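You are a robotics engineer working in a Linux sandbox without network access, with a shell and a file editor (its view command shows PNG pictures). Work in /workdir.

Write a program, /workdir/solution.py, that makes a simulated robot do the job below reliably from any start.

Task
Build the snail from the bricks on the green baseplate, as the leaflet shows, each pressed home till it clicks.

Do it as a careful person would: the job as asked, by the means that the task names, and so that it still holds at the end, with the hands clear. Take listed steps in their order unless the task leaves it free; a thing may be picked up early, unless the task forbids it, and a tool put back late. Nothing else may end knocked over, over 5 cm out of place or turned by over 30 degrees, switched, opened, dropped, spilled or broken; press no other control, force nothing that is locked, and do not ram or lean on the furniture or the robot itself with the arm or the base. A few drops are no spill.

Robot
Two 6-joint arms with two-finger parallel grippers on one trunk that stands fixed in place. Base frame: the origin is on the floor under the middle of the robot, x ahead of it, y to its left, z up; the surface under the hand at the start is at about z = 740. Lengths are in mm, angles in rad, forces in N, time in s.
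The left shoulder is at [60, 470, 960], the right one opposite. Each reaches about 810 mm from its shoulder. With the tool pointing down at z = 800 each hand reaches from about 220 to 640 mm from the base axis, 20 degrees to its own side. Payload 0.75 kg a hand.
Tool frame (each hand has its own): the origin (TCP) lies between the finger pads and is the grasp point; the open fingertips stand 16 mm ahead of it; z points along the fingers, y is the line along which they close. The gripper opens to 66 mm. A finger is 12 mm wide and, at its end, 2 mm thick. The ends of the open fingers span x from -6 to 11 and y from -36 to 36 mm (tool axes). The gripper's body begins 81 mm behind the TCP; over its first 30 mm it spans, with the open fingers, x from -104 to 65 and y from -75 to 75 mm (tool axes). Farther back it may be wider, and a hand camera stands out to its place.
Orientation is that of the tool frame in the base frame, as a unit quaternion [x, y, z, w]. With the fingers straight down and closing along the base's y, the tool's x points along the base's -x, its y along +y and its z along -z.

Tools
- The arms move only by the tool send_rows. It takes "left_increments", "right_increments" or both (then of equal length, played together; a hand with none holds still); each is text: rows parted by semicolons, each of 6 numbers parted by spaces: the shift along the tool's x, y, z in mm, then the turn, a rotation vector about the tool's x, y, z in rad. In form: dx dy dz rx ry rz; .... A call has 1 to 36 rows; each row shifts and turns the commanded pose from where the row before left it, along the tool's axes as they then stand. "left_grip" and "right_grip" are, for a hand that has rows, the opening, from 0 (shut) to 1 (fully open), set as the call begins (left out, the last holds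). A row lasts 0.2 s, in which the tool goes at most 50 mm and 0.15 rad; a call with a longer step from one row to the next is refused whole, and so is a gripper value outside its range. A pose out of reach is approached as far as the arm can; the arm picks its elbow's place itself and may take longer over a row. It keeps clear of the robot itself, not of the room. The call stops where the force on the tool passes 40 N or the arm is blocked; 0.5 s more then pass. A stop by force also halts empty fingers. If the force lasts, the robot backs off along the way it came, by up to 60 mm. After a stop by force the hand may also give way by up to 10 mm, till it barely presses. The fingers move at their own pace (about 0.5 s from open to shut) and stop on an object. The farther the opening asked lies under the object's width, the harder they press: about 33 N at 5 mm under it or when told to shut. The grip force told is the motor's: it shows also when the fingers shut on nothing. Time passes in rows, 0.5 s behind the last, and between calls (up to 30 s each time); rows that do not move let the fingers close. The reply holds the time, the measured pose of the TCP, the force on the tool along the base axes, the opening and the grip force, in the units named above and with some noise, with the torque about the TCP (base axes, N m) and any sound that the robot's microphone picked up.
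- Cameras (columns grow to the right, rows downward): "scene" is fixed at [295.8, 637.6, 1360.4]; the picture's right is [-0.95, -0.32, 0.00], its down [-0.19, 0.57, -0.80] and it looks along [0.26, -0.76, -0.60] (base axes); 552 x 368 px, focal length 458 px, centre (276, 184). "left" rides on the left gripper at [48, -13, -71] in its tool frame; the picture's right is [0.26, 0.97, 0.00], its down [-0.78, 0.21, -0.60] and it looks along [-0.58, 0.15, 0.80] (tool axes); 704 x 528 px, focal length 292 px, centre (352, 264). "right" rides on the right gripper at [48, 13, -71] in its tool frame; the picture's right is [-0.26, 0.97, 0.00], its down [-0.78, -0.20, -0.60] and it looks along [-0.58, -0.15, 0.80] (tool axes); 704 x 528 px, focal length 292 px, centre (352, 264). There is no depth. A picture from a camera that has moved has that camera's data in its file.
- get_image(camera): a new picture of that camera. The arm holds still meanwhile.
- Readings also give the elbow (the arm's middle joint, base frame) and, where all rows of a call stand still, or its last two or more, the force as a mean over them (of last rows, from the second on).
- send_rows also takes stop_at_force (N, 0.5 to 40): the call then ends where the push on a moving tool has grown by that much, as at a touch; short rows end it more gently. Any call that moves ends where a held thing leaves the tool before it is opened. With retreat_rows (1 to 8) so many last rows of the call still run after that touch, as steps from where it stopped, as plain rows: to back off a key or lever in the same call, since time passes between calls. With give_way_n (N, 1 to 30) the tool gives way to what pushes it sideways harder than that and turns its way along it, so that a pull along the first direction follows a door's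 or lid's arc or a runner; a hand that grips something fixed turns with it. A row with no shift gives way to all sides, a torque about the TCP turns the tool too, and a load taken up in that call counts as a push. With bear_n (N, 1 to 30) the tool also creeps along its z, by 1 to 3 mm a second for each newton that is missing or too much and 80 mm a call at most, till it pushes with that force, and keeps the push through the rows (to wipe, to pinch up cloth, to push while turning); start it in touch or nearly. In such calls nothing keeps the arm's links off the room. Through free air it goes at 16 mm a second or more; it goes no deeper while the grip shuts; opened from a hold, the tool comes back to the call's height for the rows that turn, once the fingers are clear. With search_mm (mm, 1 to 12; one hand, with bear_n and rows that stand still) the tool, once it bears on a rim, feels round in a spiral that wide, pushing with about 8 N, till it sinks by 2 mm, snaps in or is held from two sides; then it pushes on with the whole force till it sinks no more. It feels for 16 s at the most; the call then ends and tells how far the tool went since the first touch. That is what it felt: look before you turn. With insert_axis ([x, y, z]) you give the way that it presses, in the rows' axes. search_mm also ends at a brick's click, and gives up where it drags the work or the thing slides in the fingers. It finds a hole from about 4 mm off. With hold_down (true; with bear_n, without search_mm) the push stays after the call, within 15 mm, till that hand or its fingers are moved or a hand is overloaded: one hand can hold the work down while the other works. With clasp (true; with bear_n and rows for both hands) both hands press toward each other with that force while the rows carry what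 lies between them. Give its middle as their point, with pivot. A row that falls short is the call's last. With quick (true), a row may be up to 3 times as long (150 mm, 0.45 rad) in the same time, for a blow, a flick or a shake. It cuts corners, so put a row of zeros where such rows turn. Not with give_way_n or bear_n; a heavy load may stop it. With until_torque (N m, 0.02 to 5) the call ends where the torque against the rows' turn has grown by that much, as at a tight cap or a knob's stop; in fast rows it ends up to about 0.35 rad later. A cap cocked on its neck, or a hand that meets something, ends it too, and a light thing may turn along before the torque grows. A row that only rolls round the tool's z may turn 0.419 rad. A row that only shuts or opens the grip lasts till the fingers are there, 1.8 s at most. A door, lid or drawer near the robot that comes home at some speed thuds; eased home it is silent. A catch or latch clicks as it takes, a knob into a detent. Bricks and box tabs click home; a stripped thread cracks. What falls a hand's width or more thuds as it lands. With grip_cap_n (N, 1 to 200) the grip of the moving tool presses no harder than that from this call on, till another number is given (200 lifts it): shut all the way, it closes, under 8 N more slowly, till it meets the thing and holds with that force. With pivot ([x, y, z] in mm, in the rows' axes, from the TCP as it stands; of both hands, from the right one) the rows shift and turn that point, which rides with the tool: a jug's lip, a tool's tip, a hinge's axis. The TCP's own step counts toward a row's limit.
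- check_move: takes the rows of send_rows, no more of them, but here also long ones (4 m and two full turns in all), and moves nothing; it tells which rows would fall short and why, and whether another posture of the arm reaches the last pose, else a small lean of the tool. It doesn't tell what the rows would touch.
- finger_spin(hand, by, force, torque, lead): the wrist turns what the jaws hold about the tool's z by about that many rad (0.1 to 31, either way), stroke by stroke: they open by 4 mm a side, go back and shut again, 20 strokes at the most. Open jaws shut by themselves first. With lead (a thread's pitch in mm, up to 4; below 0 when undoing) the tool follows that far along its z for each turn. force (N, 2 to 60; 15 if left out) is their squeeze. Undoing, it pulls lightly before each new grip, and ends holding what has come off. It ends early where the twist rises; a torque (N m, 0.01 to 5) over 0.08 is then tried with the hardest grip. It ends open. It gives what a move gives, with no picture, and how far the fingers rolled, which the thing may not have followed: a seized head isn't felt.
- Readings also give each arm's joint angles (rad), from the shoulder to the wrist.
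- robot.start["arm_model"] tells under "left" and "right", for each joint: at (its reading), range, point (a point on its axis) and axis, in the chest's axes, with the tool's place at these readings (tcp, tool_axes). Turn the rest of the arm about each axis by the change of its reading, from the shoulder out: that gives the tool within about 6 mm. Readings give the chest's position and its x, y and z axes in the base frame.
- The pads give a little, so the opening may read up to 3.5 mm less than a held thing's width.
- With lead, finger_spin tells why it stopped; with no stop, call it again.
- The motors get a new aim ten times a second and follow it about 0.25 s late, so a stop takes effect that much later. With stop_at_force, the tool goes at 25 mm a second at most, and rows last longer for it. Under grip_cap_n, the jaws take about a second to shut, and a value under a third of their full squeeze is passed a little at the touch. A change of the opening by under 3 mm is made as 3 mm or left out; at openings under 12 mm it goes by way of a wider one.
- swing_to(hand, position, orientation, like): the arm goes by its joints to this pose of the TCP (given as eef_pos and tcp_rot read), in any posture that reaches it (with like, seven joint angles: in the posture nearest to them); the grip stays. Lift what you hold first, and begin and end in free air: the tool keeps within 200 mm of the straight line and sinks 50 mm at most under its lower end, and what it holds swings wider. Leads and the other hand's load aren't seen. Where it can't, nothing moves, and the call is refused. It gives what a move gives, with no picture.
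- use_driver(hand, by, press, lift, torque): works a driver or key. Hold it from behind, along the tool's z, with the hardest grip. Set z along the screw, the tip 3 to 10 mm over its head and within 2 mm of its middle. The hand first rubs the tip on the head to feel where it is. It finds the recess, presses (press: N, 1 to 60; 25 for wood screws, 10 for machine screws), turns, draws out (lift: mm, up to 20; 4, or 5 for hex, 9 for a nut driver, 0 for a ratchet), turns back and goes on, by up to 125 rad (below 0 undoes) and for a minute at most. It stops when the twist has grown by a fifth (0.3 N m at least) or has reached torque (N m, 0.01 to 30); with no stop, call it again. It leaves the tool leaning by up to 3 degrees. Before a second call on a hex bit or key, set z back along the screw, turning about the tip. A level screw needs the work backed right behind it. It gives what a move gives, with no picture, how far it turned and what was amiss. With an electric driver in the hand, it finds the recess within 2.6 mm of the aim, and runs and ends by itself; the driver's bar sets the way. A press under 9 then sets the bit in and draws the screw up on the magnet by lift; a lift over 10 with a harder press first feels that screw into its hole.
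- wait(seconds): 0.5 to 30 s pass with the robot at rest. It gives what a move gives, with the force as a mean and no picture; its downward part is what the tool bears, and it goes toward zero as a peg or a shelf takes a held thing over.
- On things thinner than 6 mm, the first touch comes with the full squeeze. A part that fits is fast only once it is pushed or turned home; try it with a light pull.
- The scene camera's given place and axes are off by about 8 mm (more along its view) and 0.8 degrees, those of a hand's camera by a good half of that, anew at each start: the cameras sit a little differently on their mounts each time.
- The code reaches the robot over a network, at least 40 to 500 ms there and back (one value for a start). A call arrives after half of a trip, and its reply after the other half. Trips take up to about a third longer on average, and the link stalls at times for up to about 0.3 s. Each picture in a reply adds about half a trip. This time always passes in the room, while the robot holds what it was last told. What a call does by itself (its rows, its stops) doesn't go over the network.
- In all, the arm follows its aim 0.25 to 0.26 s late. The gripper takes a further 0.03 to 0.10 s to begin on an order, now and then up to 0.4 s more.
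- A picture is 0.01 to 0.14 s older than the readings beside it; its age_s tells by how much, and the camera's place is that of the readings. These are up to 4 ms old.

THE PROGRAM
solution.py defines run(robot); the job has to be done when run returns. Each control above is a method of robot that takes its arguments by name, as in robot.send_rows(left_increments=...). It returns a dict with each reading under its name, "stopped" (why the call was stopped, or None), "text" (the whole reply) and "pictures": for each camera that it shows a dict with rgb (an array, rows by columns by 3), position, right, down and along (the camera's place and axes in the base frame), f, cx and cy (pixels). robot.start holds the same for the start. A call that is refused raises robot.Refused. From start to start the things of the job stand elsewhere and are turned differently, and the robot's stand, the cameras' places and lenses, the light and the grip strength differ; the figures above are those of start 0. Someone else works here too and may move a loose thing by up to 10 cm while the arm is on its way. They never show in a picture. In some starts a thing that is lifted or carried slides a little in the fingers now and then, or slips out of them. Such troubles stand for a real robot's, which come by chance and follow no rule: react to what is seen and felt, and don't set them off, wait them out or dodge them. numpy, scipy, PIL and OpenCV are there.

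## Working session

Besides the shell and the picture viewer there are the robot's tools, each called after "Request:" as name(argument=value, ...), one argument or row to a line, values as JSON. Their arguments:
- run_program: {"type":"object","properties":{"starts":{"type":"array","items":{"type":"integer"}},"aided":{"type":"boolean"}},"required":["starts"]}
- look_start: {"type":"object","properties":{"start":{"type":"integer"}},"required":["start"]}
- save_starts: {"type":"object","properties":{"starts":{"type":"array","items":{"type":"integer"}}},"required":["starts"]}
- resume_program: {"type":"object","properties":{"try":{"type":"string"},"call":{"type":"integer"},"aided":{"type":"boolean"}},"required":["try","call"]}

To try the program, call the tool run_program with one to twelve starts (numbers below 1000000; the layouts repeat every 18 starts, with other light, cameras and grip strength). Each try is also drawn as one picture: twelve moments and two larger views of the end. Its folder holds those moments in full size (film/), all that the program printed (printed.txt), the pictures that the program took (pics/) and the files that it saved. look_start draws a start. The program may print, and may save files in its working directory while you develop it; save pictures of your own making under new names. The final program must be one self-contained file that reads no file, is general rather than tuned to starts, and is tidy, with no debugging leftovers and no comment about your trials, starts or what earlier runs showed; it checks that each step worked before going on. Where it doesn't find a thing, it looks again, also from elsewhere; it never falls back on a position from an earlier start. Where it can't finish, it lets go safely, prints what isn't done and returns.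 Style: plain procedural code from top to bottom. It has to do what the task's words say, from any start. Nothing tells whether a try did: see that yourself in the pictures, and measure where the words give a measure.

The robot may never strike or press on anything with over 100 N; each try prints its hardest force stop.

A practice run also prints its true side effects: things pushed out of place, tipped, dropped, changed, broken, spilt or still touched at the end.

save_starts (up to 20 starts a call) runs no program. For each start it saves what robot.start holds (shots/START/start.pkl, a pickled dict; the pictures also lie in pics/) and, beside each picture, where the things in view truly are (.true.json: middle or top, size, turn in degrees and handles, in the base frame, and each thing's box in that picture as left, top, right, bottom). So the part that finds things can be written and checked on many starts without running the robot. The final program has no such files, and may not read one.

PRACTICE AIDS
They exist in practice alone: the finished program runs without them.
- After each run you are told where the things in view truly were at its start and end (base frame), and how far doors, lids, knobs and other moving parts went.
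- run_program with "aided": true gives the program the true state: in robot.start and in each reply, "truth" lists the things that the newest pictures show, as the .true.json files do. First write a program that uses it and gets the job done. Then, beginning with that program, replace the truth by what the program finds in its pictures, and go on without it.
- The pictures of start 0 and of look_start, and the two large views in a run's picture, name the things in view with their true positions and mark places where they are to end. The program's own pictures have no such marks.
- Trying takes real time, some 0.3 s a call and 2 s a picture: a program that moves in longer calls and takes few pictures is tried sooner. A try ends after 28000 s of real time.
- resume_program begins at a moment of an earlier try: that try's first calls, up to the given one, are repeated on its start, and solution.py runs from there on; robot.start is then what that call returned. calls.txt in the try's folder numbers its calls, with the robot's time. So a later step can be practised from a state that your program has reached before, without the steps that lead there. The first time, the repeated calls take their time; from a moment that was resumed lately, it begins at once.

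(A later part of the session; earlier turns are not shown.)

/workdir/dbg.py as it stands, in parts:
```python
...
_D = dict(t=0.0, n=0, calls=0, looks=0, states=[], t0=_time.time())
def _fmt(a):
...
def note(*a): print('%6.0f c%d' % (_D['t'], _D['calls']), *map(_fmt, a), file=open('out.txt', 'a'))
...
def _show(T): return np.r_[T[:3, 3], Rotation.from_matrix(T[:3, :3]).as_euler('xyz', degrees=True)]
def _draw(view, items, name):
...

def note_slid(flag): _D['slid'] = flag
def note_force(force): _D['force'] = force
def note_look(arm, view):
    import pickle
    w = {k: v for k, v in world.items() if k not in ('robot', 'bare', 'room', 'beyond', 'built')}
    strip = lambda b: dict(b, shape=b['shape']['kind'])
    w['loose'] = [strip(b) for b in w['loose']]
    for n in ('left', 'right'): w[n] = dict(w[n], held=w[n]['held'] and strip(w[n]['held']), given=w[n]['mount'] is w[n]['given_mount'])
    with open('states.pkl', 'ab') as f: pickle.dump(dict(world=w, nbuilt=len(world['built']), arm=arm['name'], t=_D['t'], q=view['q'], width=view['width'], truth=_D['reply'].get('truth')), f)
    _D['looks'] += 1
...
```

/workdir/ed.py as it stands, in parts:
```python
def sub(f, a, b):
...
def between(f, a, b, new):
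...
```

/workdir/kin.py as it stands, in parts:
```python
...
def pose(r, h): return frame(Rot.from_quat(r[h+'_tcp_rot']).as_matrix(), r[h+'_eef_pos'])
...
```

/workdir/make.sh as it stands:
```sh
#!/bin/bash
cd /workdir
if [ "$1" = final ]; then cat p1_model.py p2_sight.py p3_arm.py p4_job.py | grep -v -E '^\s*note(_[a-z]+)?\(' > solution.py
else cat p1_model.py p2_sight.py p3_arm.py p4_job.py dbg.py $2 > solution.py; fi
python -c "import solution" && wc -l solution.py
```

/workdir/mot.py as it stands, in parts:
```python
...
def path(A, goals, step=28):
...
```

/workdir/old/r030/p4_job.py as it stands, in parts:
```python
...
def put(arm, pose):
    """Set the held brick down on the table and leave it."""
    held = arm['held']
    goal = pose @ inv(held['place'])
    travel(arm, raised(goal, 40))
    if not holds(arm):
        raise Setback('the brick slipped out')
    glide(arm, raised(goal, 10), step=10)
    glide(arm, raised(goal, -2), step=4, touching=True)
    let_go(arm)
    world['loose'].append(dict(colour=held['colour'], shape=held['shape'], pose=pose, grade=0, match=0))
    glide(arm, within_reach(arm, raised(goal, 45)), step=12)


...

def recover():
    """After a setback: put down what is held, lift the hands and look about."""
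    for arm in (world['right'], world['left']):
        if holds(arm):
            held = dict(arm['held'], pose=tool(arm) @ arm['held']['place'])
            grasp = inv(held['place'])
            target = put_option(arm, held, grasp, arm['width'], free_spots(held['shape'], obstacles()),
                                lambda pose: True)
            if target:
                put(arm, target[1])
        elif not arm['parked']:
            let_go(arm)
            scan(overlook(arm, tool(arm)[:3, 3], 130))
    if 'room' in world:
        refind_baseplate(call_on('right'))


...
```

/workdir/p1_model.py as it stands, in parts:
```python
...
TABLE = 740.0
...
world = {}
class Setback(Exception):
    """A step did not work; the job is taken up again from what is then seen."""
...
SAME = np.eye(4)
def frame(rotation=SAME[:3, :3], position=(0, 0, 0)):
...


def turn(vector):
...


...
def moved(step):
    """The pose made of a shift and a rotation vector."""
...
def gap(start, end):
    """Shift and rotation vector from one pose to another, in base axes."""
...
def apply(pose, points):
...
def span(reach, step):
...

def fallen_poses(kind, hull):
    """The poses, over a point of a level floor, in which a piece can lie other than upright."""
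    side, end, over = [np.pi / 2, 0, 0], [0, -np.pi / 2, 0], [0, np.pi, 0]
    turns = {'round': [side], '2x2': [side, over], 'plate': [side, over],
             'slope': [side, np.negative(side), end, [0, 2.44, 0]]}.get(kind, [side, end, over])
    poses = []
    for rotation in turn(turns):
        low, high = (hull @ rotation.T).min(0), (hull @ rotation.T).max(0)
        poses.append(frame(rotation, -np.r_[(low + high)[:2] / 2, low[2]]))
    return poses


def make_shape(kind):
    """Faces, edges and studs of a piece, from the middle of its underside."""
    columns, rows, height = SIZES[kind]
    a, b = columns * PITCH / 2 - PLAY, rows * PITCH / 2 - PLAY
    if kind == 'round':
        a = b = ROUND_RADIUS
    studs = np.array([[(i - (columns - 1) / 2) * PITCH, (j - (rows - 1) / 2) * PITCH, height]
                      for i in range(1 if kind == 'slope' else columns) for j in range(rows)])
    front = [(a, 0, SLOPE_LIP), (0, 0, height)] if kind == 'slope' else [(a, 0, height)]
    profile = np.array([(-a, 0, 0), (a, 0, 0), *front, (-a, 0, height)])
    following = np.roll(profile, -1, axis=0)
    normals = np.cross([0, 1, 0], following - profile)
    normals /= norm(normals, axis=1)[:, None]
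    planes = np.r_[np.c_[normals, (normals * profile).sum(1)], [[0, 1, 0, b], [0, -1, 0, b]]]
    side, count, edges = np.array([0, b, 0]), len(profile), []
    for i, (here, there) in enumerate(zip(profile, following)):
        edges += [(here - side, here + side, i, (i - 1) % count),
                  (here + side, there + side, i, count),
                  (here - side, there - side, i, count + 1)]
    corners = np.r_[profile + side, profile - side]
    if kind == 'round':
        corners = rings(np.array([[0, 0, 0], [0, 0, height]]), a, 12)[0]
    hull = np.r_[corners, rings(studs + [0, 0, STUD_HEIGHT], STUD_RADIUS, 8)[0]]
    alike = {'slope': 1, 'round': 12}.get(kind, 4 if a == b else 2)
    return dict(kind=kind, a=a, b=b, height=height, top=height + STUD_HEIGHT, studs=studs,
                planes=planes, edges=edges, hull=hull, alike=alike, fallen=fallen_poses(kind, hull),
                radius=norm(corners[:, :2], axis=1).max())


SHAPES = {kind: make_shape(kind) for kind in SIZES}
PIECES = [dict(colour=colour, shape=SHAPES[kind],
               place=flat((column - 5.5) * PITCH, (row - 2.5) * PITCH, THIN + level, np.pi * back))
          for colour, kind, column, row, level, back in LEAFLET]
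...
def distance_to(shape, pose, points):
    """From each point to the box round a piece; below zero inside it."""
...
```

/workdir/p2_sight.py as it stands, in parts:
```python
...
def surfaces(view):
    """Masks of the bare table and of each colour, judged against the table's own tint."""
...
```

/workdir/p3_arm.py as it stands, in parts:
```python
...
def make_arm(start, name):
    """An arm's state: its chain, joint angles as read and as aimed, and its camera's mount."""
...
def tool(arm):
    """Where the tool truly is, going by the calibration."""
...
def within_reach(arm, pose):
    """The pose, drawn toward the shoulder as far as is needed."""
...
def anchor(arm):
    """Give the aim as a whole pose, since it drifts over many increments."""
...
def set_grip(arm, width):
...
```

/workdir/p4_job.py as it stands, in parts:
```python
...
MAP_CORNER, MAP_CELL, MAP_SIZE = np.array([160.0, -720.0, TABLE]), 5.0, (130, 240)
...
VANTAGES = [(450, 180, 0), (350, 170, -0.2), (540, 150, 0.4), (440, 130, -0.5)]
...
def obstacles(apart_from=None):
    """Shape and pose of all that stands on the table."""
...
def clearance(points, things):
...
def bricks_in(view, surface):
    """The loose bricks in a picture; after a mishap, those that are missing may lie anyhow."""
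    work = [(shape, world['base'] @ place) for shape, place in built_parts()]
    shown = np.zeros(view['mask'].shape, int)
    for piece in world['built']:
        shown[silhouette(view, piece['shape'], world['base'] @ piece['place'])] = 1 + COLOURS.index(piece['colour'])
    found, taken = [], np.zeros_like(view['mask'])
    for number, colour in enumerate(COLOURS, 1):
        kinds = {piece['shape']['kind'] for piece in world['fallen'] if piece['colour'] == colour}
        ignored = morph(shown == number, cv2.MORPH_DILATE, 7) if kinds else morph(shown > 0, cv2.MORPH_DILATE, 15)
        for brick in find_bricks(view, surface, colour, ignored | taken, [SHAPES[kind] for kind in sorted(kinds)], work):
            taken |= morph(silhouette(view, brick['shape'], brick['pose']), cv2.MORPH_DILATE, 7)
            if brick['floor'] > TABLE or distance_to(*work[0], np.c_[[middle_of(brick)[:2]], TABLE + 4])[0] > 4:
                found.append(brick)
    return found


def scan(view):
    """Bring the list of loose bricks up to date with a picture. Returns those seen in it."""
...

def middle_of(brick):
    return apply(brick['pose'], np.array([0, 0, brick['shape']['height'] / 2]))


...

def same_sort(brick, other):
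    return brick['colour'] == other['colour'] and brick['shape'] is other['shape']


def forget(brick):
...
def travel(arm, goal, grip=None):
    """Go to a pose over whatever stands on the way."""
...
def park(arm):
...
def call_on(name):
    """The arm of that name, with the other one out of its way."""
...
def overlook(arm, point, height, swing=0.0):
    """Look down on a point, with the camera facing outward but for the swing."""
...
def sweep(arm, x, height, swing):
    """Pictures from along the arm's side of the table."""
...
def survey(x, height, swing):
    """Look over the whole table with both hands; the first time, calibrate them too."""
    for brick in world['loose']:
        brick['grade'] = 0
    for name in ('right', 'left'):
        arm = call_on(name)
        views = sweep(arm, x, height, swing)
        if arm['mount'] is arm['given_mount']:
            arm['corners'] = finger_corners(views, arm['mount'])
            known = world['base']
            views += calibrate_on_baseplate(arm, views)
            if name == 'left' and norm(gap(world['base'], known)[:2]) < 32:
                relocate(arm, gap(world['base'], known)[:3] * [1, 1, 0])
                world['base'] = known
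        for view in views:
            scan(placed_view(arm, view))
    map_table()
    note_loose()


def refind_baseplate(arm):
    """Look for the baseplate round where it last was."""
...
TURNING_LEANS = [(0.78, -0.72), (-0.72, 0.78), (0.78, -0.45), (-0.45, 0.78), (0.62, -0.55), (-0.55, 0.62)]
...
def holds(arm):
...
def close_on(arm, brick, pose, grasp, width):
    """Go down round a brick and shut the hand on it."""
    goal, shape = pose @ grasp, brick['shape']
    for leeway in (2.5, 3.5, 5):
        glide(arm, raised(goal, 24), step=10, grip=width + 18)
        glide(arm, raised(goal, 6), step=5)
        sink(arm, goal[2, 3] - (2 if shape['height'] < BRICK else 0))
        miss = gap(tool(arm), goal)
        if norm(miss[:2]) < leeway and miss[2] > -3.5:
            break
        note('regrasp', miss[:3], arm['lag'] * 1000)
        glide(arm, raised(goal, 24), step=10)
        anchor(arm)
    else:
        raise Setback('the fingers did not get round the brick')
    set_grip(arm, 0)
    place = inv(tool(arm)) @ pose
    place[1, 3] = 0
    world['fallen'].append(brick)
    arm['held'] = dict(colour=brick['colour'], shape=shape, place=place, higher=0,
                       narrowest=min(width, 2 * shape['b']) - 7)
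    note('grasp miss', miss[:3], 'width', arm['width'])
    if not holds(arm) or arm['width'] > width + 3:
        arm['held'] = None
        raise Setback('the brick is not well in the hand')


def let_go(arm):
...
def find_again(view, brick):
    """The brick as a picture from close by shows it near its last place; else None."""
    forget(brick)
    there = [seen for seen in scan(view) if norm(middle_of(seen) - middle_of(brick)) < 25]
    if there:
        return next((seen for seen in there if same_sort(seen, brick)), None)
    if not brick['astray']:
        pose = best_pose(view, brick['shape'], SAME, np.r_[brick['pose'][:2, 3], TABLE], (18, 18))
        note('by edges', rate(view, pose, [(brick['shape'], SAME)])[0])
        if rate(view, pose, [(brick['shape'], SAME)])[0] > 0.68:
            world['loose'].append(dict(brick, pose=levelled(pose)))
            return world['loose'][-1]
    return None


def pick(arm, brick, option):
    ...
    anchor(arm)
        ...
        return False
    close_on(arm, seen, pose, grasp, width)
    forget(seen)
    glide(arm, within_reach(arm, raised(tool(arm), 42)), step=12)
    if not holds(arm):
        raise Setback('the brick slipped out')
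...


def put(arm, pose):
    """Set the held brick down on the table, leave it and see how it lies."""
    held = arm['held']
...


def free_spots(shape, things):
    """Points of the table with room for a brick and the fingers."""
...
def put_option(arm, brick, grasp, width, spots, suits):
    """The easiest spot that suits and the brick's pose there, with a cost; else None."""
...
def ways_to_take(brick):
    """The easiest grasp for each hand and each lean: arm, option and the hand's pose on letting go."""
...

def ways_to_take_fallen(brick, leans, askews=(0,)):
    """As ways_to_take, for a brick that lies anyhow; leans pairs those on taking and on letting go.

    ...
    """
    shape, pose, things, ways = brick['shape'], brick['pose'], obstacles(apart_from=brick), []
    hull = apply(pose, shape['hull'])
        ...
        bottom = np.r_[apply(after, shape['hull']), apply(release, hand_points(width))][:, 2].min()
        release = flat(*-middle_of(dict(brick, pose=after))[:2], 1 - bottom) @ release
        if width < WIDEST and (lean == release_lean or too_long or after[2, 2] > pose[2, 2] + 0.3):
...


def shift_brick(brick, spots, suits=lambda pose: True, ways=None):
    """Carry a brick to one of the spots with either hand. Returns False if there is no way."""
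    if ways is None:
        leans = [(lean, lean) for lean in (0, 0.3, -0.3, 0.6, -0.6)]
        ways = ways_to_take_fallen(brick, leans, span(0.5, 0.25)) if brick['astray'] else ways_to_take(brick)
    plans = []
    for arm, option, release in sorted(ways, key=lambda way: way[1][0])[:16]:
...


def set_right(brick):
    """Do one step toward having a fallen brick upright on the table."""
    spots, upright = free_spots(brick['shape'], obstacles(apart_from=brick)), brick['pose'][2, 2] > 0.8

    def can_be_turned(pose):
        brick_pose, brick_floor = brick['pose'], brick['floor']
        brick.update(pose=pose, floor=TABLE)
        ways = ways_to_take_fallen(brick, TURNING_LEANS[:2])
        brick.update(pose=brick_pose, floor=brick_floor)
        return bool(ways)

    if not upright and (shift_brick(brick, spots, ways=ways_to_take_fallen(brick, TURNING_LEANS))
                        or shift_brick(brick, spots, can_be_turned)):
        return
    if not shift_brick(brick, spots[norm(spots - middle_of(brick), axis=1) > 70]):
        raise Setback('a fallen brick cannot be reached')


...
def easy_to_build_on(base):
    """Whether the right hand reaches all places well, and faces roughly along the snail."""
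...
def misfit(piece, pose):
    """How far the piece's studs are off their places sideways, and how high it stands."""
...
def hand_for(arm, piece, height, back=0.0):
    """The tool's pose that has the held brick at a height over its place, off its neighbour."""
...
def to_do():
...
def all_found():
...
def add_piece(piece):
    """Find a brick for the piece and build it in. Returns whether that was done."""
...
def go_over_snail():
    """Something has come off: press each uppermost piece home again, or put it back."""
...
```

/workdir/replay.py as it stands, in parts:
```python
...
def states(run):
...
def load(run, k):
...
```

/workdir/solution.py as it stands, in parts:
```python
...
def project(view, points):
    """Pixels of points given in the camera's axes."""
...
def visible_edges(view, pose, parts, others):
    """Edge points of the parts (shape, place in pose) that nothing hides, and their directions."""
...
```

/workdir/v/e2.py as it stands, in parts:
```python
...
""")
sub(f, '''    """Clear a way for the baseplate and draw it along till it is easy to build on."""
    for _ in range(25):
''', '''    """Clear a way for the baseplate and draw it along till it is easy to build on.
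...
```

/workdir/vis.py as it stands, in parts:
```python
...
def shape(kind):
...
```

```bash
cd /workdir; sed -n 481,960p p4_job.py
```

```text
        brick.update(pose=brick_pose, floor=brick_floor)
        return bool(ways)

    if not upright and (shift_brick(brick, spots, ways=ways_to_take_fallen(brick, TURNING_LEANS))
                        or shift_brick(brick, spots, can_be_turned)):
        return
    if not shift_brick(brick, spots[norm(spots - middle_of(brick), axis=1) > 70]):
        raise Setback('a fallen brick cannot be reached')


def reach_of(name, points):
    return norm(points[..., :2] - world[name]['point'][SHOULDER][:2], axis=-1)


def bring_in(brick, piece):
    """Do one step toward having a brick where the right hand can build with it."""
    things, point = obstacles(apart_from=brick), brick['pose'][:3, 3]
    grasp, width = grasp_on(brick['shape'], hand_yaw(piece))

    def suits(pose):
        return any(awkwardness(world['right'], alike @ grasp, width, things) < 35
                   for alike in alike_poses(brick['shape'], pose))

    spots = free_spots(brick['shape'], things)
    reach = reach_of('right', spots)
    if (shift_brick(brick, spots[reach < 575], suits)
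            or shift_brick(brick, spots[reach < min(660, reach_of('right', point) - 40)])):
        return
    for other in sorted(world['loose'], key=lambda other: norm(other['pose'][:3, 3] - point)):
        if other is not brick:
            spots = free_spots(other['shape'], obstacles(apart_from=other))
            if shift_brick(other, spots[(norm(spots - point, axis=1) > 110) & (reach_of('left', spots) > 730)]):
                return
    raise Setback('the brick cannot be reached')


# ---------------------------------------------------------------- the baseplate's place

def easy_to_build_on(base):
    """Whether the right hand reaches all places well, and faces roughly along the snail."""
    reach = reach_of('right', apply(base, np.array([[-80, 0, 0], [64, 0, 0]])))
    askew = wrapped(yaw_of(base) - outward(world['right'], base[:3, 3]))
    margin = 1 if world['built'] else 0
    return (reach.min() > 320 - 40 * margin and reach.max() < 565 + 15 * margin
            and abs(askew) < 0.9 + 0.35 * margin)


def swept(start, end):
    """The baseplate at poses along its way."""
    way = gap(start, end)
    return [(SHAPES['base'], flat(*(start[:3, 3] + share * way[:3]), yaw_of(start) + share * way[5]))
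            for share in np.linspace(0, 1, 9)]


def in_the_way(things):
    return [brick for brick in world['loose']
            if clearance(brick['pose'][None, :3, 3], things) < brick['shape']['radius'] + 9]


def building_place():
    """Where to draw the baseplate to: near, over few bricks, and clear of the hand-over."""
    arm, options = world['right'], []
    handover = free_spots(SHAPES['2x4'], [])
    handover = handover[(reach_of('right', handover) < 575) & (reach_of('left', handover) < 660)]
    for reach in (410, 440, 470):
        for angle in np.arange(0, 1.1, 0.07):
            middle = arm['point'][SHOULDER][:2] + reach * np.array([np.cos(angle), np.sin(angle)])
            for askew in span(0.6, 0.2):
                place = flat(*middle, TABLE, angle + askew)
                start = min(alike_poses(SHAPES['base'], world['base'])[:1 if world['built'] else 2],
                            key=lambda pose: abs(gap(pose, place)[5]))
                way = swept(start, place)
                room = min(map_value('room', apply(pose, shape['hull'])).min() for shape, pose in way[4:])
                blocked = (distance_to(SHAPES['base'], place, handover) < 56).sum() / max(1, len(handover))
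                cost = (50 * len(in_the_way(way)) + 0.3 * norm(gap(start, place)[:2]) + 40 * abs(askew)
                        + 30 * abs(gap(start, place)[5]) + 20 * max(0, 18 - room) + 250 * blocked ** 2)
                options.append((cost, start, place))
    return min(options, key=lambda option: option[0])[1:]


def baseplate_grip(arm, start, end):
    """The tool's pose in the baseplate's axes for holding four studs in a line."""
    things, options = obstacles(), []
    del things[len(world['loose'])]
    holds_at = [(x, 0, yaw) for x in np.arange(-88, 89, PITCH) for yaw in (0, np.pi)]
    holds_at += [(x, 8, yaw) for x in span(48, PITCH) for yaw in (np.pi / 2, -np.pi / 2)]
    for x, y, yaw in holds_at:
        for lean in (0, 0.15, 0.3, 0.45, 0.6):
            grip = pointing([x, y, THIN], yaw, lean) @ flat(-4 if lean else 0, 0, -TIP - 4 * lean)
            cost = awkwardness(arm, start @ grip, 44, things) + 0.4 * abs(x)
            if cost < np.inf:
                options.append((cost, grip))
    for _, grip in sorted(options, key=lambda option: option[0]):
        if all(posture(arm, raised(pose @ grip, height)) is not None
               for _, pose in swept(start, end) for height in (-4, 40)):
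            return grip
    raise Setback('the baseplate is out of reach')


def drag_baseplate(start, end):
    """Take the baseplate by its studs and draw it along the table."""
    arm = call_on('right')
    grip = baseplate_grip(arm, start, end)
    note('drag plate', start[:2, 3], np.degrees(yaw_of(start)), 'to', end[:2, 3], np.degrees(yaw_of(end)), 'lean', norm(grip[:2, 2]))
    travel(arm, within_reach(arm, raised(start @ grip, 70)), grip=66)
    anchor(arm)
    world.update(base=start, heading=yaw_of(start))
    see_work(arm, look(arm), ())
    if norm(gap(start, world['base'])[:2]) > 12:
        return
    way = [pose @ grip for _, pose in swept(world['base'], end)]
    glide(arm, raised(way[0], 24), step=10, grip=60)
    glide(arm, raised(way[0], 10), step=5)
    glide(arm, raised(way[0], -4), step=4, touching=True)
    set_grip(arm, 48)
    note('drag grip', arm['width'], gap(way[0], tool(arm))[:3])
    glide(arm, *(raised(pose, -3) for pose in way[1:]), step=12, touching=True)
    set_grip(arm, 60)
    swing_shoulder(arm, 5)
    glide(arm, raised(way[-1], 40), step=10)
    world.update(base=end, heading=yaw_of(end))
    refind_baseplate(arm)


def ready_baseplate():
    """Clear a way for the baseplate and draw it along till it is easy to build on.

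    Returns whether it was so from the first.
    """
    for count in range(25):
        for pose in alike_poses(SHAPES['base'], world['base'])[:1 if world['built'] else 2]:
            if easy_to_build_on(pose):
                world.update(base=pose, heading=yaw_of(pose))
                return count == 0
        start, end = building_place()
        way = swept(start, end)
        for brick in in_the_way(way):
            spots = free_spots(brick['shape'], obstacles(apart_from=brick) + way)
            handy = (reach_of('right', spots) < 575) & (reach_of('left', spots) > 700)
            if shift_brick(brick, spots[handy]) or shift_brick(brick, spots):
                break
        else:
            drag_baseplate(start, end)
    raise Setback('the baseplate could not be brought within reach')


# ---------------------------------------------------------------- building

def see_held(arm, view):
    """Measure how the brick sits in the fingers; it has slid only if the picture clearly says so."""
    held, hand = arm['held'], tool(arm)
    if not holds(arm):
        raise Setback('the brick slipped out')
    parts, last = [(held['shape'], SAME)], held.get('seen', held['place'])
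    slides = grid(span(10, 1), [0], span(8, 1), span(0.36, 0.04), axis=1)
    slid = seek(view, hand, [(held['shape'], last)], slides, sigma=2.0)[0] @ last
    kept = fit(view, hand @ last, parts, slack=(1.5, 0.008))[0]
    slid = fit(view, slid, parts, slack=(2, 0.03), widths=(4, 2.5, 1.5, 1, 0.8))[0]
    better = rate(view, slid, parts)[0] - rate(view, kept, parts)[0]
    middle = apply(slid, np.array([[0, 0, held['shape']['height'] / 2]]))
    has_slid = better > (0.08 if 'seen' in held else 0.02) and clearance(middle, obstacles()) > 0
    pose = slid if has_slid else kept
    if has_slid or 'seen' not in held:
        held['seen'] = inv(hand) @ pose
    ray = pose[:3, 3] - view['pose'][:3, 3]
    pose = flat(*(ray / ray[2] * held['higher'])) @ pose
    held['place'] = inv(hand) @ pose
    note_slid(has_slid)
    return pose


def see_work(arm, view, others):
    """Measure where the baseplate and what is built on it now are."""
    pose, match = track(view, world['base'], built_parts(), others)
    if match < 0.5:
        found = sight_baseplate(view, others)
        if found is None:
            raise Setback('the baseplate is not where it was')
        pose = found[0]
    world['base'] = pose


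def misfit(piece, pose):
    """How far the piece's studs are off their places sideways, and how high it stands."""
    place = world['base'] @ piece['place']
    if piece['shape']['kind'] == 'round':
        x, y, z = apply(inv(place), pose[:3, 3])
        return np.hypot(x, y), z
    shape = piece['shape']
    feet = grid([8 - shape['a'], shape['a'] - 8], [-8, 8])[:, :3, 3]
    off = apply(inv(place) @ pose, feet) - feet
    return norm(off[:, :2], axis=1).max(), off[:, 2].mean()


def check_hand_and_work(arm, piece):
    view = look(arm)
    pose = see_held(arm, view)
    see_work(arm, view, [(piece['shape'], pose)])
    note_work(arm, view, piece, pose)
    return misfit(piece, pose)


def on_its_studs(sideways, height):
    """Whether a piece has sunk from the tops of the studs onto their rims."""
    return sideways < np.interp(height, [3.0, 3.8, 4.6, 4.7], [2.0, 1.0, 0.6, 0])


def hand_for(arm, piece, height, back=0.0):
    """The tool's pose that has the held brick at a height over its place, off its neighbour."""
    before = world['built'][-1]['place'] if world['built'] else SAME
    away = piece['place'][:3, 3] - before[:3, 3]
    away *= back / norm(away) if abs(away[2]) < 1 else 0
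    return world['base'] @ flat(*away[:2], height) @ piece['place'] @ inv(arm['held']['place'])


def come_down(arm, piece):
    """Bring the held brick to where a short swing of the shoulder will land it on its studs."""
    q = posture(arm, hand_for(arm, piece, STUD_HEIGHT, 0.5))
    if q is None:
        raise Setback('the baseplate has been moved out of reach')
    glide(arm, hand_for(arm, piece, 26, 4), step=10)
    landing, jacobian = forward(arm, q + arm['error'])
    rise = 5 * jacobian[:, SHOULDER] / jacobian[2, SHOULDER]
    glide(arm, frame(turn(rise[3:]) @ landing[:3, :3], landing[:3, 3] + rise[:3]), step=4)


def lift_off(arm, piece, height):
    """Lift the held piece off the studs bit by bit. Returns False if the work lifts with it."""
    level = (world['base'] @ piece['place'])[2, 3]
    for rise in (3, 3.5, 4.5, 5, 5.5, 6):
        swing_shoulder(arm, rise)
        if check_hand_and_work(arm, piece)[1] > max(5, height + 1):
            return True
        lifted = (world['base'] @ piece['place'])[2, 3] - level
        if lifted > 2:
            note('sticks', lifted)
            swing_shoulder(arm, -lifted, force=4)
            return False
    raise Setback('the brick does not lift')


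def seat(arm, piece):
    """Set the held piece on its studs, trying till it sinks onto their rims, and let go.

    A round brick shows too little to judge its distance by: each touch on the stud corrects
    that, and only a click or its sticking tells that it is on.
    """
    single, touching = piece['shape']['kind'] == 'round', False
    world.update(clicked=False, on_place=True)
    sideways, height = check_hand_and_work(arm, piece)
    for tries_left in range(24, -1, -1):
        if (touching or height < 5) and not lift_off(arm, piece, height):
            break
        if not tries_left:
            raise Setback('the brick did not go onto its studs')
        if single and touching and sideways < 3:
            arm['held']['higher'] += 0.7 * np.clip(STUD_HEIGHT - height, -3, 3)
            check_hand_and_work(arm, piece)
        goal = hand_for(arm, piece, STUD_HEIGHT)
        height, miss = landing_miss(arm, goal)
        touching = 0.8 < height < 9 and norm(miss[:2]) < 3.5 and norm(miss[3:]) < 0.027
        if touching:
            nudge(arm, goal, piece['shape']['radius'])
            swing_shoulder(arm, -landing_miss(arm, goal)[0], force=6)
        else:
            note('again', height, miss[:2], np.degrees(miss[3:]))
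            come_down(arm, piece)
        sideways, height = check_hand_and_work(arm, piece)
        if single and touching and sideways < 1.5:
            push_till_click(arm, (3, 6))
            note('pushed', _D.get('force'), world['clicked'])
        if world['clicked'] or (not single and on_its_studs(sideways, height)):
            break
    if single:
        push_till_click(arm, (3, 6, 9, 12))
    let_go(arm)


def pressing_pose(piece):
    """The fingertips on the middle of those of a piece's studs that have studs under them."""
    shape = piece['shape']
    under = np.vstack([apply(place, part['studs']) for part, place in built_parts()])
    feet = apply(piece['place'], shape['studs'] * [1, 1, 0])
    borne = norm(feet[:, None] - under, axis=2).min(1) < 1
    middle = shape['studs'][borne].mean(0) + [4 * (shape['kind'] == 'slope'), 0, STUD_HEIGHT + TIP]
    return world['base'] @ piece['place'] @ pointing(middle, hand_yaw(piece))


def inspect(arm, piece):
    """The pose of a piece that was left on its place, as seen from just over it."""
    glide(arm, raised(pressing_pose(piece), 30), step=10)
    view, parts = look(arm), [(piece['shape'], SAME)]
    see_work(arm, view, [(piece['shape'], world['base'] @ piece['place'])])
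    others = [(shape, world['base'] @ place) for shape, place in built_parts()]
    near = grid(span(7, 1), span(7, 1), [0, 2, 4], span(0.16, 0.04))
    pose = seek(view, world['base'] @ piece['place'], parts, near, others)[0]
    pose = fit(view, pose, parts, others, slack=(2, 0.008))[0]
    note_work(arm, view, piece, pose, others)
    sideways, height = misfit(piece, pose)
    if rate(view, pose, parts, others)[0] < 0.42 + 0.03 * min(sideways, 7) or height < -2.4:
        world['on_place'] = False
        raise Setback('the brick is not on its place')
    return pose


def push_till_click(arm, forces):
    """Push down harder and harder till there is a click or the hand gives way; then ease off."""
    resting, floor = arm['aim'].copy(), tool(arm)[2, 3] - 9
    for force in forces:
        if world['clicked'] or tool(arm)[2, 3] < floor:
            break
        note_force(force)
        if not bear(arm, resting, force):
            return
    bear(arm, resting, 0)


def press(arm, piece):
    """Press a piece home with the fingertips."""
    top, studs = pressing_pose(piece), len(piece['shape']['studs'])
    glide(arm, raised(top, 20), step=10, grip=14 if studs > 1 else 0)
    glide(arm, raised(top, 6), step=4)
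    swing_shoulder(arm, top[2, 3] - tool(arm)[2, 3] + 1, force=3)
    push_till_click(arm, range(min(6 + 2 * studs, 18), 44 + 2 * studs if studs > 1 else 28, 4))
    note('pressed', _D.get('force'), world['clicked'], gap(top, tool(arm))[:3])
    swing_shoulder(arm, 6)
    set_grip(arm, 50)


def see_home(arm, piece):
    """Press a piece that stands on its place till it is home; seat it anew if it stands askew."""
    presses = 0
    for _ in range(12):
        pose = inspect(arm, piece)
        sideways, height = misfit(piece, pose)
        if sideways < 3 and (height < 4.5 if world['clicked'] else height < 2 and presses > 1):
            world['on_place'] = False
            return
        if presses < 4 and (sideways < 2.5 and height < 3 or sideways < 1.4 and height < (3.8 if presses else 5.5)):
            press(arm, piece)
            presses += 1
        else:
            close_on(arm, piece, pose, *grasp_on(piece['shape'], hand_yaw(piece)))
            seat(arm, piece)
            presses = 0
    raise Setback('the brick is not home')


def fix(arm, piece):
    """Fit the held brick in its place."""
    travel(arm, hand_for(arm, piece, 45))
    world.update(clicked=False, on_place=True)
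    anchor(arm)
    check_hand_and_work(arm, piece)
    come_down(arm, piece)
    seat(arm, piece)
    see_home(arm, piece)


def recover(piece):
    """After a setback: put down what is held, lift the hands and look about."""
    for arm in (world['right'], world['left']):
        if holds(arm) and not (world['on_place'] and misfit(piece, tool(arm) @ arm['held']['place'])[1] < 4.5):
            world['on_place'] = False
            held = dict(arm['held'], pose=tool(arm) @ arm['held']['place'])
            release = arm['held']['lying'] @ inv(held['place'])
            target = put_option(arm, held, release, arm['width'], free_spots(held['shape'], obstacles()),
                                lambda foot: True)
            if target:
                put(arm, target[1] @ held['lying'])
        elif not arm['parked']:
            let_go(arm)
            scan(overlook(arm, tool(arm)[:3, 3], 130))
    if 'room' in world:
        refind_baseplate(call_on('right'))


def to_do():
    return [piece for piece in PIECES if not any(piece is done for done in world['built'])]


def all_found():
    return all(sum(same_sort(piece, brick) for brick in world['loose'])
               >= sum(same_sort(piece, other) for other in to_do()) for piece in to_do())


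def work_on(piece, vantages):
    """Do the next step that a piece needs. Returns True once it is home."""
    arm = world['right']
    if world['on_place']:
        travel(call_on('right'), raised(pressing_pose(piece), 30), grip=50)
        anchor(arm)
        see_home(arm, piece)
        return True
    if vantages and not ('room' in world and all_found()):
        survey(*vantages.pop(0))
        return False
    for brick in world['loose']:
        if brick['floor'] > TABLE:
            set_right(brick)
            return False
    ready_baseplate()
    bricks = sorted((brick for brick in world['loose'] if same_sort(brick, piece)),
                    key=lambda brick: (brick['astray'], reach_of('right', brick['pose'][:3, 3])))
    if not bricks:
        raise Setback('no such brick is seen')
    for brick in bricks:
        option = not brick['astray'] and building_grasp(brick, piece)
        if option:
            if not pick(call_on('right'), brick, option):
                return False
            fix(arm, piece)
            return True
    if bricks[0]['astray']:
        set_right(bricks[0])
    else:
        bring_in(bricks[0], piece)
    return False


def add_piece(piece):
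    """Find a brick for the piece and build it in. Returns whether that was done."""
    vantages, troubled, setbacks = list(VANTAGES), False, 0
    for _ in range(40):
        try:
            if troubled:
                recover(piece)
                troubled = False
            if work_on(piece, vantages):
                return True
        except (Setback, world['robot'].Refused) as setback:
            note('SETBACK', setback)
            troubled, setbacks = True, setbacks + 1
            vantages = vantages or VANTAGES[setbacks % len(VANTAGES):][:1]
            if setbacks > 12:
                break
    return False


def lies_on(piece, other):
    """Whether a piece sits on studs of the other."""
    feet = apply(piece['place'], piece['shape']['studs'] * [1, 1, 0])
    return norm(feet[:, None] - apply(other['place'], other['shape']['studs']), axis=2).min() < 1


def go_over_snail():
    """Something has come off: press each uppermost piece home again, or put it back."""
    world['popped'] = False
    for piece in list(world['built']):
        if not any(lies_on(other, piece) for other in world['built']):
            world.update(built=[other for other in world['built'] if other is not piece],
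                         on_place=True, clicked=False)
            if add_piece(piece):
                world['built'].append(piece)


def run(robot):
    world.clear()
    world.update(robot=robot, base=None, heading=0.0, loose=[], built=[], on_place=False,
                 popped=False, fallen=[], bare=np.zeros(MAP_SIZE[::-1], bool))
    for name in ('left', 'right'):
        world[name] = make_arm(robot.start, name)
        anchor(world[name])
    for piece in PIECES:
        note('=== PIECE', len(world['built']), piece['colour'], piece['shape']['kind'])
        if not add_piece(piece):
            break
        world['built'].append(piece)
        if world['popped']:
            go_over_snail()
    for name in ('right', 'left'):
        park(world[name])
    for piece in to_do():
        print('Not built in:', piece['colour'], piece['shape']['kind'])
```

```bash
cd /workdir; cat ed.py lint.py replay.py lg.sh lb.sh; cat > v/e4.py <<'EOF'
import sys; sys.path.insert(0, '/workdir')
from ed import sub, between
f = 'p1_model.py'
between(f, 'def fallen_poses', 'def make_shape', '''def resting(hull, rotation):
    """The pose in which a piece, turned so, lies over a point of a level floor."""
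    low, high = (hull @ rotation.T).min(0), (hull @ rotation.T).max(0)
    return frame(rotation, -np.r_[(low + high)[:2] / 2, low[2]])


def fallen_poses(kind, hull):
    """The ways in which a piece can lie other than upright."""
    side, end, over = [np.pi / 2, 0, 0], [0, -np.pi / 2, 0], [0, np.pi, 0]
    turns = {'round': [side], '2x2': [side, over], 'plate': [side, over],
             'slope': [side, np.negative(side), end, [0, 2.44, 0]]}.get(kind, [side, end, over])
    return [resting(hull, rotation) for rotation in turn(turns)]


''')
f = 'p4_job.py'
between(f, 'def middle_of', 'def same_sort', '''def spot_of(brick):
    """The point of the table under a brick's middle."""
    return np.r_[apply(brick['pose'], np.array([0, 0, brick['shape']['height'] / 2]))[:2], TABLE]


def same_spot(brick, other):
    apart, widths = norm(spot_of(brick) - spot_of(other)), brick['shape']['b'] + other['shape']['b']
    return apart < (max(24, widths - 2) if brick['colour'] == other['colour'] else 0.7 * widths)


''')
sub(f, "distance_to(*work[0], np.c_[[middle_of(brick)[:2]], TABLE + 4])[0] > 4", "clearance(spot_of(brick)[None], work[:1]) > 4")
sub(f, "norm(middle_of(seen) - middle_of(brick)) < 25", "norm(spot_of(seen) - spot_of(brick)) < 25")
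sub(f, "-middle_of(dict(brick, pose=after))[:2]", "-spot_of(dict(brick, pose=after))[:2]")
sub(f, "    world['fallen'].append(brick)\n", "")
sub(f, "narrowest=min(width, 2 * shape['b']) - 7)", "lying=resting(shape['hull'], pose[:3, :3]), narrowest=min(width, 2 * shape['b']) - 7)")
sub(f, "    close_on(arm, seen, pose, grasp, width)\n    forget(seen)\n", "    forget(seen)\n    close_on(arm, seen, pose, grasp, width)\n")
sub(f, '"""Set the held brick down on the table, leave it and see how it lies."""', '"""Set the held brick down on the table and leave it."""')
sub(f, "def ways_to_take_fallen(brick, leans, askews=(0,)):", "def ways_to_take_fallen(brick, things, leans, askews=(0,)):")
sub(f, "shape, pose, things, ways = brick['shape'], brick['pose'], obstacles(apart_from=brick), []", "shape, pose, ways = brick['shape'], brick['pose'], []")
sub(f, """    if ways is None:
        leans = [(lean, lean) for lean in (0, 0.3, -0.3, 0.6, -0.6)]
        ways = ways_to_take_fallen(brick, leans, span(0.5, 0.25)) if brick['astray'] else ways_to_take(brick)
""", """    if ways is None and brick['astray']:
        leans = [(lean, lean) for lean in (0, 0.3, -0.3, 0.6, -0.6)]
        ways = ways_to_take_fallen(brick, obstacles(apart_from=brick), leans, span(0.5, 0.25))
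    elif ways is None:
        ways = ways_to_take(brick)
""")
between(f, 'def set_right', 'def reach_of', '''def set_right(brick):
    """Do one step toward having a fallen brick upright on the table."""
    things = obstacles(apart_from=brick)
    spots = free_spots(brick['shape'], things)

    def can_be_turned(pose):
        return ways_to_take_fallen(dict(brick, pose=pose, floor=TABLE), things, TURNING_LEANS[:2])

    if brick['pose'][2, 2] < 0.8 and (
            shift_brick(brick, spots, ways=ways_to_take_fallen(brick, things, TURNING_LEANS))
            or shift_brick(brick, spots, can_be_turned)):
        return
    if not shift_brick(brick, spots[norm(spots - spot_of(brick), axis=1) > 70]):
        raise Setback('a fallen brick cannot be reached')


''')
sub(f, "if clearance(brick['pose'][None, :3, 3], things) < brick['shape']['radius'] + 9]", "if clearance(spot_of(brick)[None], things) < brick['shape']['radius'] + 9]")
sub(f, '''    """Clear a way for the baseplate and draw it along till it is easy to build on.

    Returns whether it was so from the first.
    """
    for count in range(25):''', '''    """Clear a way for the baseplate and draw it along till it is easy to build on."""
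    for _ in range(25):''')
sub(f, "                return count == 0\n", "                return\n")
sub(f, "        arm = call_on(name)\n        views = sweep(", "        arm = call_on(name)\n        anchor(arm)\n        views = sweep(")
between(f, 'def recover', 'def work_on', '''def to_do():
    return [piece for piece in PIECES if not any(piece is done for done in world['built'])]


def missing():
    """The pieces still to be built in of whose sort too few are known on the table."""
    return [piece for piece in to_do() if sum(same_sort(piece, brick) for brick in world['loose'])
            < sum(same_sort(piece, other) for other in to_do())]


def empty_hand(arm):
    """Put down on the table what the hand holds, unless that already stands on its place."""
    if holds(arm):
        held = dict(arm['held'], pose=tool(arm) @ arm['held']['place'])
        if not (world['on_place'] and misfit(world['on_place'], held['pose'])[1] < 4.5):
            world['on_place'] = None
            target = put_option(arm, held, held['lying'] @ inv(held['place']), arm['width'],
                                free_spots(held['shape'], obstacles()), lambda foot: True)
            if target:
                return put(arm, target[1] @ held['lying'])
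    let_go(arm)


def recover():
    """After a setback: empty the hands and look about, also for bricks that may have fallen."""
    if 'room' in world:
        world['fallen'] += missing()
        for arm in (world['right'], world['left']):
            if not arm['parked']:
                empty_hand(arm)
                scan(overlook(arm, tool(arm)[:3, 3], 130))
        refind_baseplate(call_on('right'))


''')
sub(f, "if vantages and not ('room' in world and all_found()):", "if vantages and missing() or 'room' not in world:")
sub(f, "                recover(piece)\n", "                recover()\n")
sub(f, "    vantages, troubled, setbacks = list(VANTAGES), False, 0\n", "    vantages, troubled, setbacks = list(VANTAGES), False, 0\n    world['fallen'] = [brick for brick in world['loose'] if brick['astray']]\n")
s = open(f).read()
s = s.replace("world.update(clicked=False, on_place=True)", "world.update(clicked=False, on_place=piece)").replace("world['on_place'] = False", "world['on_place'] = None").replace("on_place=True, clicked=False)", "on_place=piece, clicked=False)")
s = s[:s.index('def run(robot)')] + '''def withdraw(arm):
    """Empty the hand and take it away from the work, in a few tries if need be."""
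    for _ in range(4):
        try:
            if arm['held'] or arm['width'] < 20:
                empty_hand(arm)
            return park(arm)
        except (Setback, world['robot'].Refused) as setback:
            print('The %s hand is not yet clear: %s' % (arm['name'], setback))


def run(robot):
    world.clear()
    world.update(robot=robot, base=None, heading=0.0, loose=[], fallen=[], built=[], on_place=None,
                 popped=False, bare=np.zeros(MAP_SIZE[::-1], bool))
    for name in ('left', 'right'):
        world[name] = make_arm(robot.start, name)
    for piece in PIECES:
        note('=== PIECE', len(world['built']), piece['colour'], piece['shape']['kind'])
        if not add_piece(piece):
            break
        world['built'].append(piece)
        if world['popped']:
            go_over_snail()
    for name in ('right', 'left'):
        withdraw(world[name])
    for piece in to_do():
        print('Not built in:', piece['colour'], piece['shape']['kind'])
'''
open(f, 'w').write(s)
f = 'dbg.py'
sub(f, "    w['loose'] = [strip(b) for b in w['loose']]\n", "    w['loose'] = [strip(b) for b in w['loose']]; w['fallen'] = [strip(b) for b in w['fallen']]; w['on_place'] = None\n")
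sub(f, "def note_slid", '''def note_guess(colour, shape, lying, floor, foot, *a):
    if _D.get('guesses'): print('   guess', colour, shape['kind'], 'up', _fmt(lying[2, :3]), floor, _fmt(_show(foot)), *map(_fmt, a))
def note_scan(view, found):
    if world['fallen']:
        note('   scan d%d k%d' % (_D['n'], _D['looks'] - 1), '; '.join('%s %s %s up %s ev %.0f%s' % (b['colour'], b['shape']['kind'], _fmt(b['pose'][:3, 3]), _fmt(b['pose'][2, :3]), b['evidence'], ' ASTRAY' * b['astray']) for b in found if b['astray'] or any(same_sort(b, p) for p in world['fallen'])))
        _draw(view, [(b['pose'], [(b['shape'], SAME)], (), (0, 0, 255) if b['astray'] else (255, 255, 0)) for b in found], 'scan')
def note_slid''')
EOF
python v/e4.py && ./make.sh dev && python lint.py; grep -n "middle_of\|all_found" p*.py
```

```text
def sub(f, a, b):
    s=open(f).read(); assert s.count(a)==1, (f, s.count(a), a); open(f,'w').write(s.replace(a,b))
def between(f, a, b, new):
    s=open(f).read(); assert s.count(a)==1, (a, s.count(a)); i=s.index(a); j=s.index(b, i+1) if b else len(s); open(f,'w').write(s[:i]+new+s[j:])
import ast,builtins,sys
src=open('solution.py').read(); t=ast.parse(src)
import symtable
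top=symtable.symtable(src,'s','exec'); names={s.get_name() for s in top.get_symbols() if s.is_assigned() or s.is_imported() or s.is_namespace()}|set(dir(builtins))
used=set()
def walk(tb):
    for s in tb.get_symbols():
        if s.is_global() and s.is_referenced():
            used.add(s.get_name())
            if s.get_name() not in names: print('undefined',s.get_name(),'in',tb.get_name())
    for c in tb.get_children(): walk(c)
walk(top)
print('never used:',[s.get_name() for s in top.get_symbols() if (s.is_assigned() or s.is_imported()) and s.get_name() not in used and not s.is_referenced()])
"""load(run, k) -> (arm, view) with solution.world set as at the k-th look of that run."""
import glob, json, os, pickle, cv2, numpy as np
import solution as S
for n in dir(S):
    if n.startswith('note'): setattr(S, n, lambda *a: None)
_c = {}
def states(run):
    d = glob.glob('/workdir/runs/%03d_*' % run)[0] if isinstance(run, int) else run
    if d not in _c:
        L = []
        with open(d + '/states.pkl', 'rb') as f:
            while True:
                try: L.append(pickle.load(f))
                except EOFError: break
        fs = sorted((f for f in glob.glob(d + '/pics/*.png') if not os.path.basename(f).startswith('000')), key=lambda f: int(os.path.basename(f).split('_')[0]))
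        _c[d] = L, fs
    return _c[d]
def load(run, k):
    L, fs = states(run); st = pickle.loads(pickle.dumps(L[k]))
    w = st['world']; fill = lambda b: dict(b, shape=S.SHAPES[b['shape']])
    w['loose'] = [fill(b) for b in w['loose']]
    for n in ('left', 'right'):
        w[n]['held'] = w[n]['held'] and fill(w[n]['held'])
        if w[n]['given']: w[n]['mount'] = w[n]['given_mount']
    S.world.clear(); S.world.update(w, built=S.PIECES[:st['nbuilt']], bare=np.zeros(S.MAP_SIZE[::-1], bool))
    j = json.load(open(fs[k][:-3] + 'json')); j['rgb'] = cv2.imread(fs[k])[..., ::-1].copy()
    arm = S.world[st['arm']]
    return arm, S.placed_view(arm, dict(S.make_view(j), q=st['q'], width=st['width'], t=st['t'], truth=st['truth'], file=fs[k]))
def at(run, t):
    return min(range(len(states(run)[0])), key=lambda k: abs(states(run)[0][k]['t'] - t))
#!/bin/bash
# lg.sh run start [from to] : log lines ; without from/to only the notable ones
f=$(printf "/workdir/runs/%03d_start%s/out.txt" $1 $2)
if [ -n "$3" ]; then awk -v a=$3 -v b=$4 '$1>=a && $1<=b' $f | grep -v "'taken'" | sed 's/^ *//' | cut -c1-${W:-190}
else grep -E "SETBACK|END|>>|drag|draw|again|SLID|False|NB" $f | grep -v -E "heard: click'|'taken'" | sed 's/^ *//' | cut -c1-${W:-150}; fi
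#!/bin/bash
# brief log: lb.sh run start t0 t1
W=200 /workdir/lg.sh $1 $2 $3 $4 | sed -E 's/base \[([0-9.-]+) ([0-9.-]+) ([0-9.-]+) [0-9.-]+\]/b \1 \2 \3/; s/ c[0-9]+ +/ /; s/ \(the readings.*//; s/; the commanded.*//' | grep -v nudge | cut -c1-${W:-140}
2006 solution.py
never used: ['make_shape']
```

```bash
cd /workdir; python - <<'EOF'
from ed import sub
sub('p4_job.py', "            if arm['held'] or arm['width'] < 20:\n                empty_hand(arm)\n", "            if not arm['parked']:\n                empty_hand(arm)\n")
EOF
cat > v/x_drop.py <<'EOF'

# ---- dev test: drop bricks on purpose to practise the recovery
_pick = pick
_X = dict(rng=None, done=set())
def pick(arm, brick, option):
    ok = _pick(arm, brick, option)
    if _X['rng'] is None: _X['rng'] = np.random.default_rng(int(abs(world['robot'].start['left_eef_pos'][0] * 10 + world['robot'].start['right_eef_pos'][1] * 1000)))
    rng, n = _X['rng'], len(world['built'])
    if ok and arm['name'] == 'right' and not brick['astray'] and n not in _X['done'] and same_sort(brick, PIECES[n]) and easy_to_build_on(world['base']):
        _X['done'].add(n)
        if rng.random() < 0.5:
            now, there = tool(arm), hand_for(arm, PIECES[n], 45)
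            share = rng.choice([0, 0.3, 0.5, 0.7, 0.9, 1.0])
            lean = rng.choice([0, 0.25, 0.7, -0.5])
            way = gap(now, there)
            p = now[:3, 3] + share * way[:3]
            p[2] = now[2, 3] if share == 0 else max(there[2, 3], 812)
            goal = frame(turn(share * way[3:]) @ now[:3, :3], p) @ moved(np.r_[0, 0, 0, 0, lean, 0])
            try:
                travel(arm, within_reach(arm, goal))
            except Setback:
                note('DROP not reachable')
            note('DROP', brick['colour'], brick['shape']['kind'], 'share', share, 'lean', lean, tool(arm)[:3, 3])
            set_grip(arm, 66)
            raise Setback('dropped on purpose')
    return ok
_scan = scan
def scan(view):
    found = _scan(view)
    t = _D['reply'].get('truth')
    if world['fallen'] and t and not _X.get('shown'):
        _X['shown'] = True; note(str(t)[:600])
    return found
EOF
./make.sh dev v/x_drop.py && python lint.py
```

```text
2039 solution.py
never used: ['make_shape']
```

```bash
cd /workdir; python - <<'EOF'
from ed import sub
sub('replay.py', "fill = lambda b: dict(b, shape=S.SHAPES[b['shape']])", "fill = lambda b: dict(dict(astray=False, floor=S.TABLE), **dict(b, shape=S.SHAPES[b['shape']]))")
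sub('replay.py', "    w['loose'] = [fill(b) for b in w['loose']]\n", "    w['loose'] = [fill(b) for b in w['loose']]; w['fallen'] = [fill(b) for b in w.get('fallen', [])]\n")
EOF
nproc; cat > v/t_mis.py <<'EOF'
import sys, time; sys.path.insert(0, '/workdir')
import numpy as np, replay, solution as S
from multiprocessing import Pool
def job(a):
    run, k = a
    arm, view = replay.load(run, k)
    if arm['held'] or S.world['base'] is None: return None
    sf = S.surfaces(view)
    S.world['fallen'] = []
    t = time.time(); f0 = S.bricks_in(view, sf); t0 = time.time() - t
    S.world['fallen'] = list(S.PIECES)
    t = time.time(); f1 = S.bricks_in(view, sf); t1 = time.time() - t
    bad = [b for b in f1 if b['astray']]
    return run[-7:], k, len(f0), len(f1), t0, t1, ['%s %s %s fl%d up%s d%.0f ev%.0f %s' % (b['colour'], b['shape']['kind'], np.round(S.spot_of(b)[:2]), b['floor'], np.round(b['pose'][2, :3]), np.linalg.norm(b['pose'][:3,3]-view['pose'][:3,3]), b['evidence'], [o['shape']['kind'] for o in f0 if S.same_spot(o, b)]) for b in bad]
if __name__ == '__main__':
    jobs = []
    for s in (36, 20, 21, 26, 29, 30, 33, 34, 22, 23):
        run = 'runs/030_start%d' % s
        L, _ = replay.states(run)
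        ks = [k for k in range(16, len(L)) if L[k]['width'] > 60 and not L[k]['world'][L[k]['arm']]['held']]
        jobs += [(run, k) for k in ks[::3]]
    with Pool(4) as p: R = [r for r in p.map(job, jobs) if r]
    print(len(R), 'views; found', sum(r[2] for r in R), sum(r[3] for r in R), 'time', np.mean([r[4] for r in R]), np.mean([r[5] for r in R]), max(r[5] for r in R))
    for r in R:
        if r[6]: print(r[0], r[1], *r[6], sep=' | ')
EOF
OMP_NUM_THREADS=1 timeout 550 python v/t_mis.py
```

```text
2
135 views; found 301 317 time 1.9401530000898572 7.796726836098565 30.919895887374878
start36 | 122 | yellow slope [722.  81.] fl740 up[-1.  0. -1.] d336 ev11 []
start36 | 133 | yellow 2x4 [320. -92.] fl740 up[0. 1. 0.] d275 ev52 []
start20 | 60 | black round [488.  25.] fl740 up[0. 1. 0.] d162 ev4 []
start21 | 25 | yellow 2x4 [ 374. -238.] fl740 up[-0.  0. -1.] d382 ev39 [] | yellow plate [ 470. -220.] fl740 up[-0.  0. -1.] d400 ev31 []
start21 | 31 | yellow plate [220.  20.] fl740 up[-0.  0. -1.] d367 ev15 []
start21 | 43 | yellow slope [413.  94.] fl740 up[-1.  0. -1.] d224 ev27 [] | yellow slope [646. -11.] fl740 up[-1.  0. -1.] d245 ev12 []
start21 | 161 | yellow 2x4 [ 541. -546.] fl740 up[-0.  0. -1.] d242 ev17 []
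start29 | 151 | yellow 2x4 [368. 347.] fl740 up[0. 1. 0.] d238 ev33 []
start33 | 44 | yellow 2x3 [ 438. -291.] fl740 up[1. 0. 0.] d134 ev73 []
start33 | 128 | yellow plate [ 219. -192.] fl740 up[-0.  0. -1.] d170 ev17 []
start33 | 142 | yellow plate [399. 307.] fl740 up[-0.  0. -1.] d176 ev13 []
start23 | 22 | black round [ 224. -258.] fl740 up[0. 1. 0.] d276 ev9 []
start23 | 47 | yellow plate [212.  90.] fl740 up[0. 1. 0.] d160 ev48 []
start23 | 99 | red 2x2 [215. -42.] fl740 up[0. 1. 0.] d343 ev11 []
```

```bash
cd /workdir; ls v/x_drop.py v/t_mis.py; tail -3 solution.py; cat > v/t_ph.py <<'EOF'
import sys; sys.path.insert(0, '/workdir')
import numpy as np, cv2, replay, solution as S
cases = [(36,133),(21,25),(21,43),(29,151),(33,44),(23,47),(20,60),(33,142),(23,99)]
tiles = []
for s, k in cases:
    arm, view = replay.load('runs/030_start%d' % s, k)
    sf = S.surfaces(view); S.world['fallen'] = list(S.PIECES)
    G = []
    S.note_guess = lambda *a: G.append(a)
    f1 = [b for b in S.bricks_in(view, sf) if b['astray']]
    img = view['rgb'][..., ::-1].copy()
    for b in f1:
        P, _ = S.visible_edges(view, b['pose'], [(b['shape'], S.SAME)], ())
        for u, v in S.project(view, S.apply(np.linalg.inv(view['pose']) @ b['pose'], P)): cv2.circle(img, (int(u), int(v)), 1, (0, 0, 255), -1)
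        g = min((g for g in G if g[0] == b['colour'] and g[1] is b['shape']), key=lambda g: np.abs((g[4] @ g[2])[:3] - b['pose'][:3]).sum())
        print(s, k, b['colour'], b['shape']['kind'], 'match %.2f ev %.0f filled %.2f whole %.2f covers %.2f' % g[5:], 'z %.1f' % g[4][2, 3])
    tiles.append(img)
cv2.imwrite('v/ph.jpg', cv2.resize(np.vstack([np.hstack(tiles[i:i+3]) for i in (0, 3, 6)]), None, fx=.75, fy=.75, interpolation=cv2.INTER_AREA))
EOF
python v/t_ph.py
```

```text
v/t_mis.py
v/x_drop.py
    if world['fallen'] and t and not _X.get('shown'):
        _X['shown'] = True; note(str(t)[:600])
    return found
36 133 yellow 2x4 match 0.51 ev 65 filled 0.97 whole 0.94 covers 0.65 z 740.2
21 25 yellow 2x4 match 0.74 ev 49 filled 0.98 whole 0.80 covers 0.93 z 738.7
21 25 yellow plate match 0.73 ev 43 filled 0.93 whole 1.00 covers 0.96 z 739.8
21 43 yellow slope match 0.67 ev 40 filled 0.92 whole 0.86 covers 0.97 z 742.5
21 43 yellow slope match 0.66 ev 54 filled 0.51 whole 1.00 covers 0.59 z 740.4
29 151 yellow 2x4 match 0.53 ev 62 filled 0.79 whole 0.86 covers 0.49 z 741.8
33 44 yellow 2x3 match 0.67 ev 88 filled 0.99 whole 0.85 covers 0.91 z 740.1
23 47 yellow plate match 0.67 ev 62 filled 0.97 whole 0.86 covers 0.26 z 738.2
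20 60 black round match 0.71 ev 19 filled 0.52 whole 1.00 covers 0.99 z 740.4
33 142 yellow plate match 0.57 ev 17 filled 0.95 whole 0.91 covers 0.37 z 740.4
23 99 red 2x2 match 0.56 ev 42 filled 0.56 whole 0.82 covers 0.96 z 739.7
```

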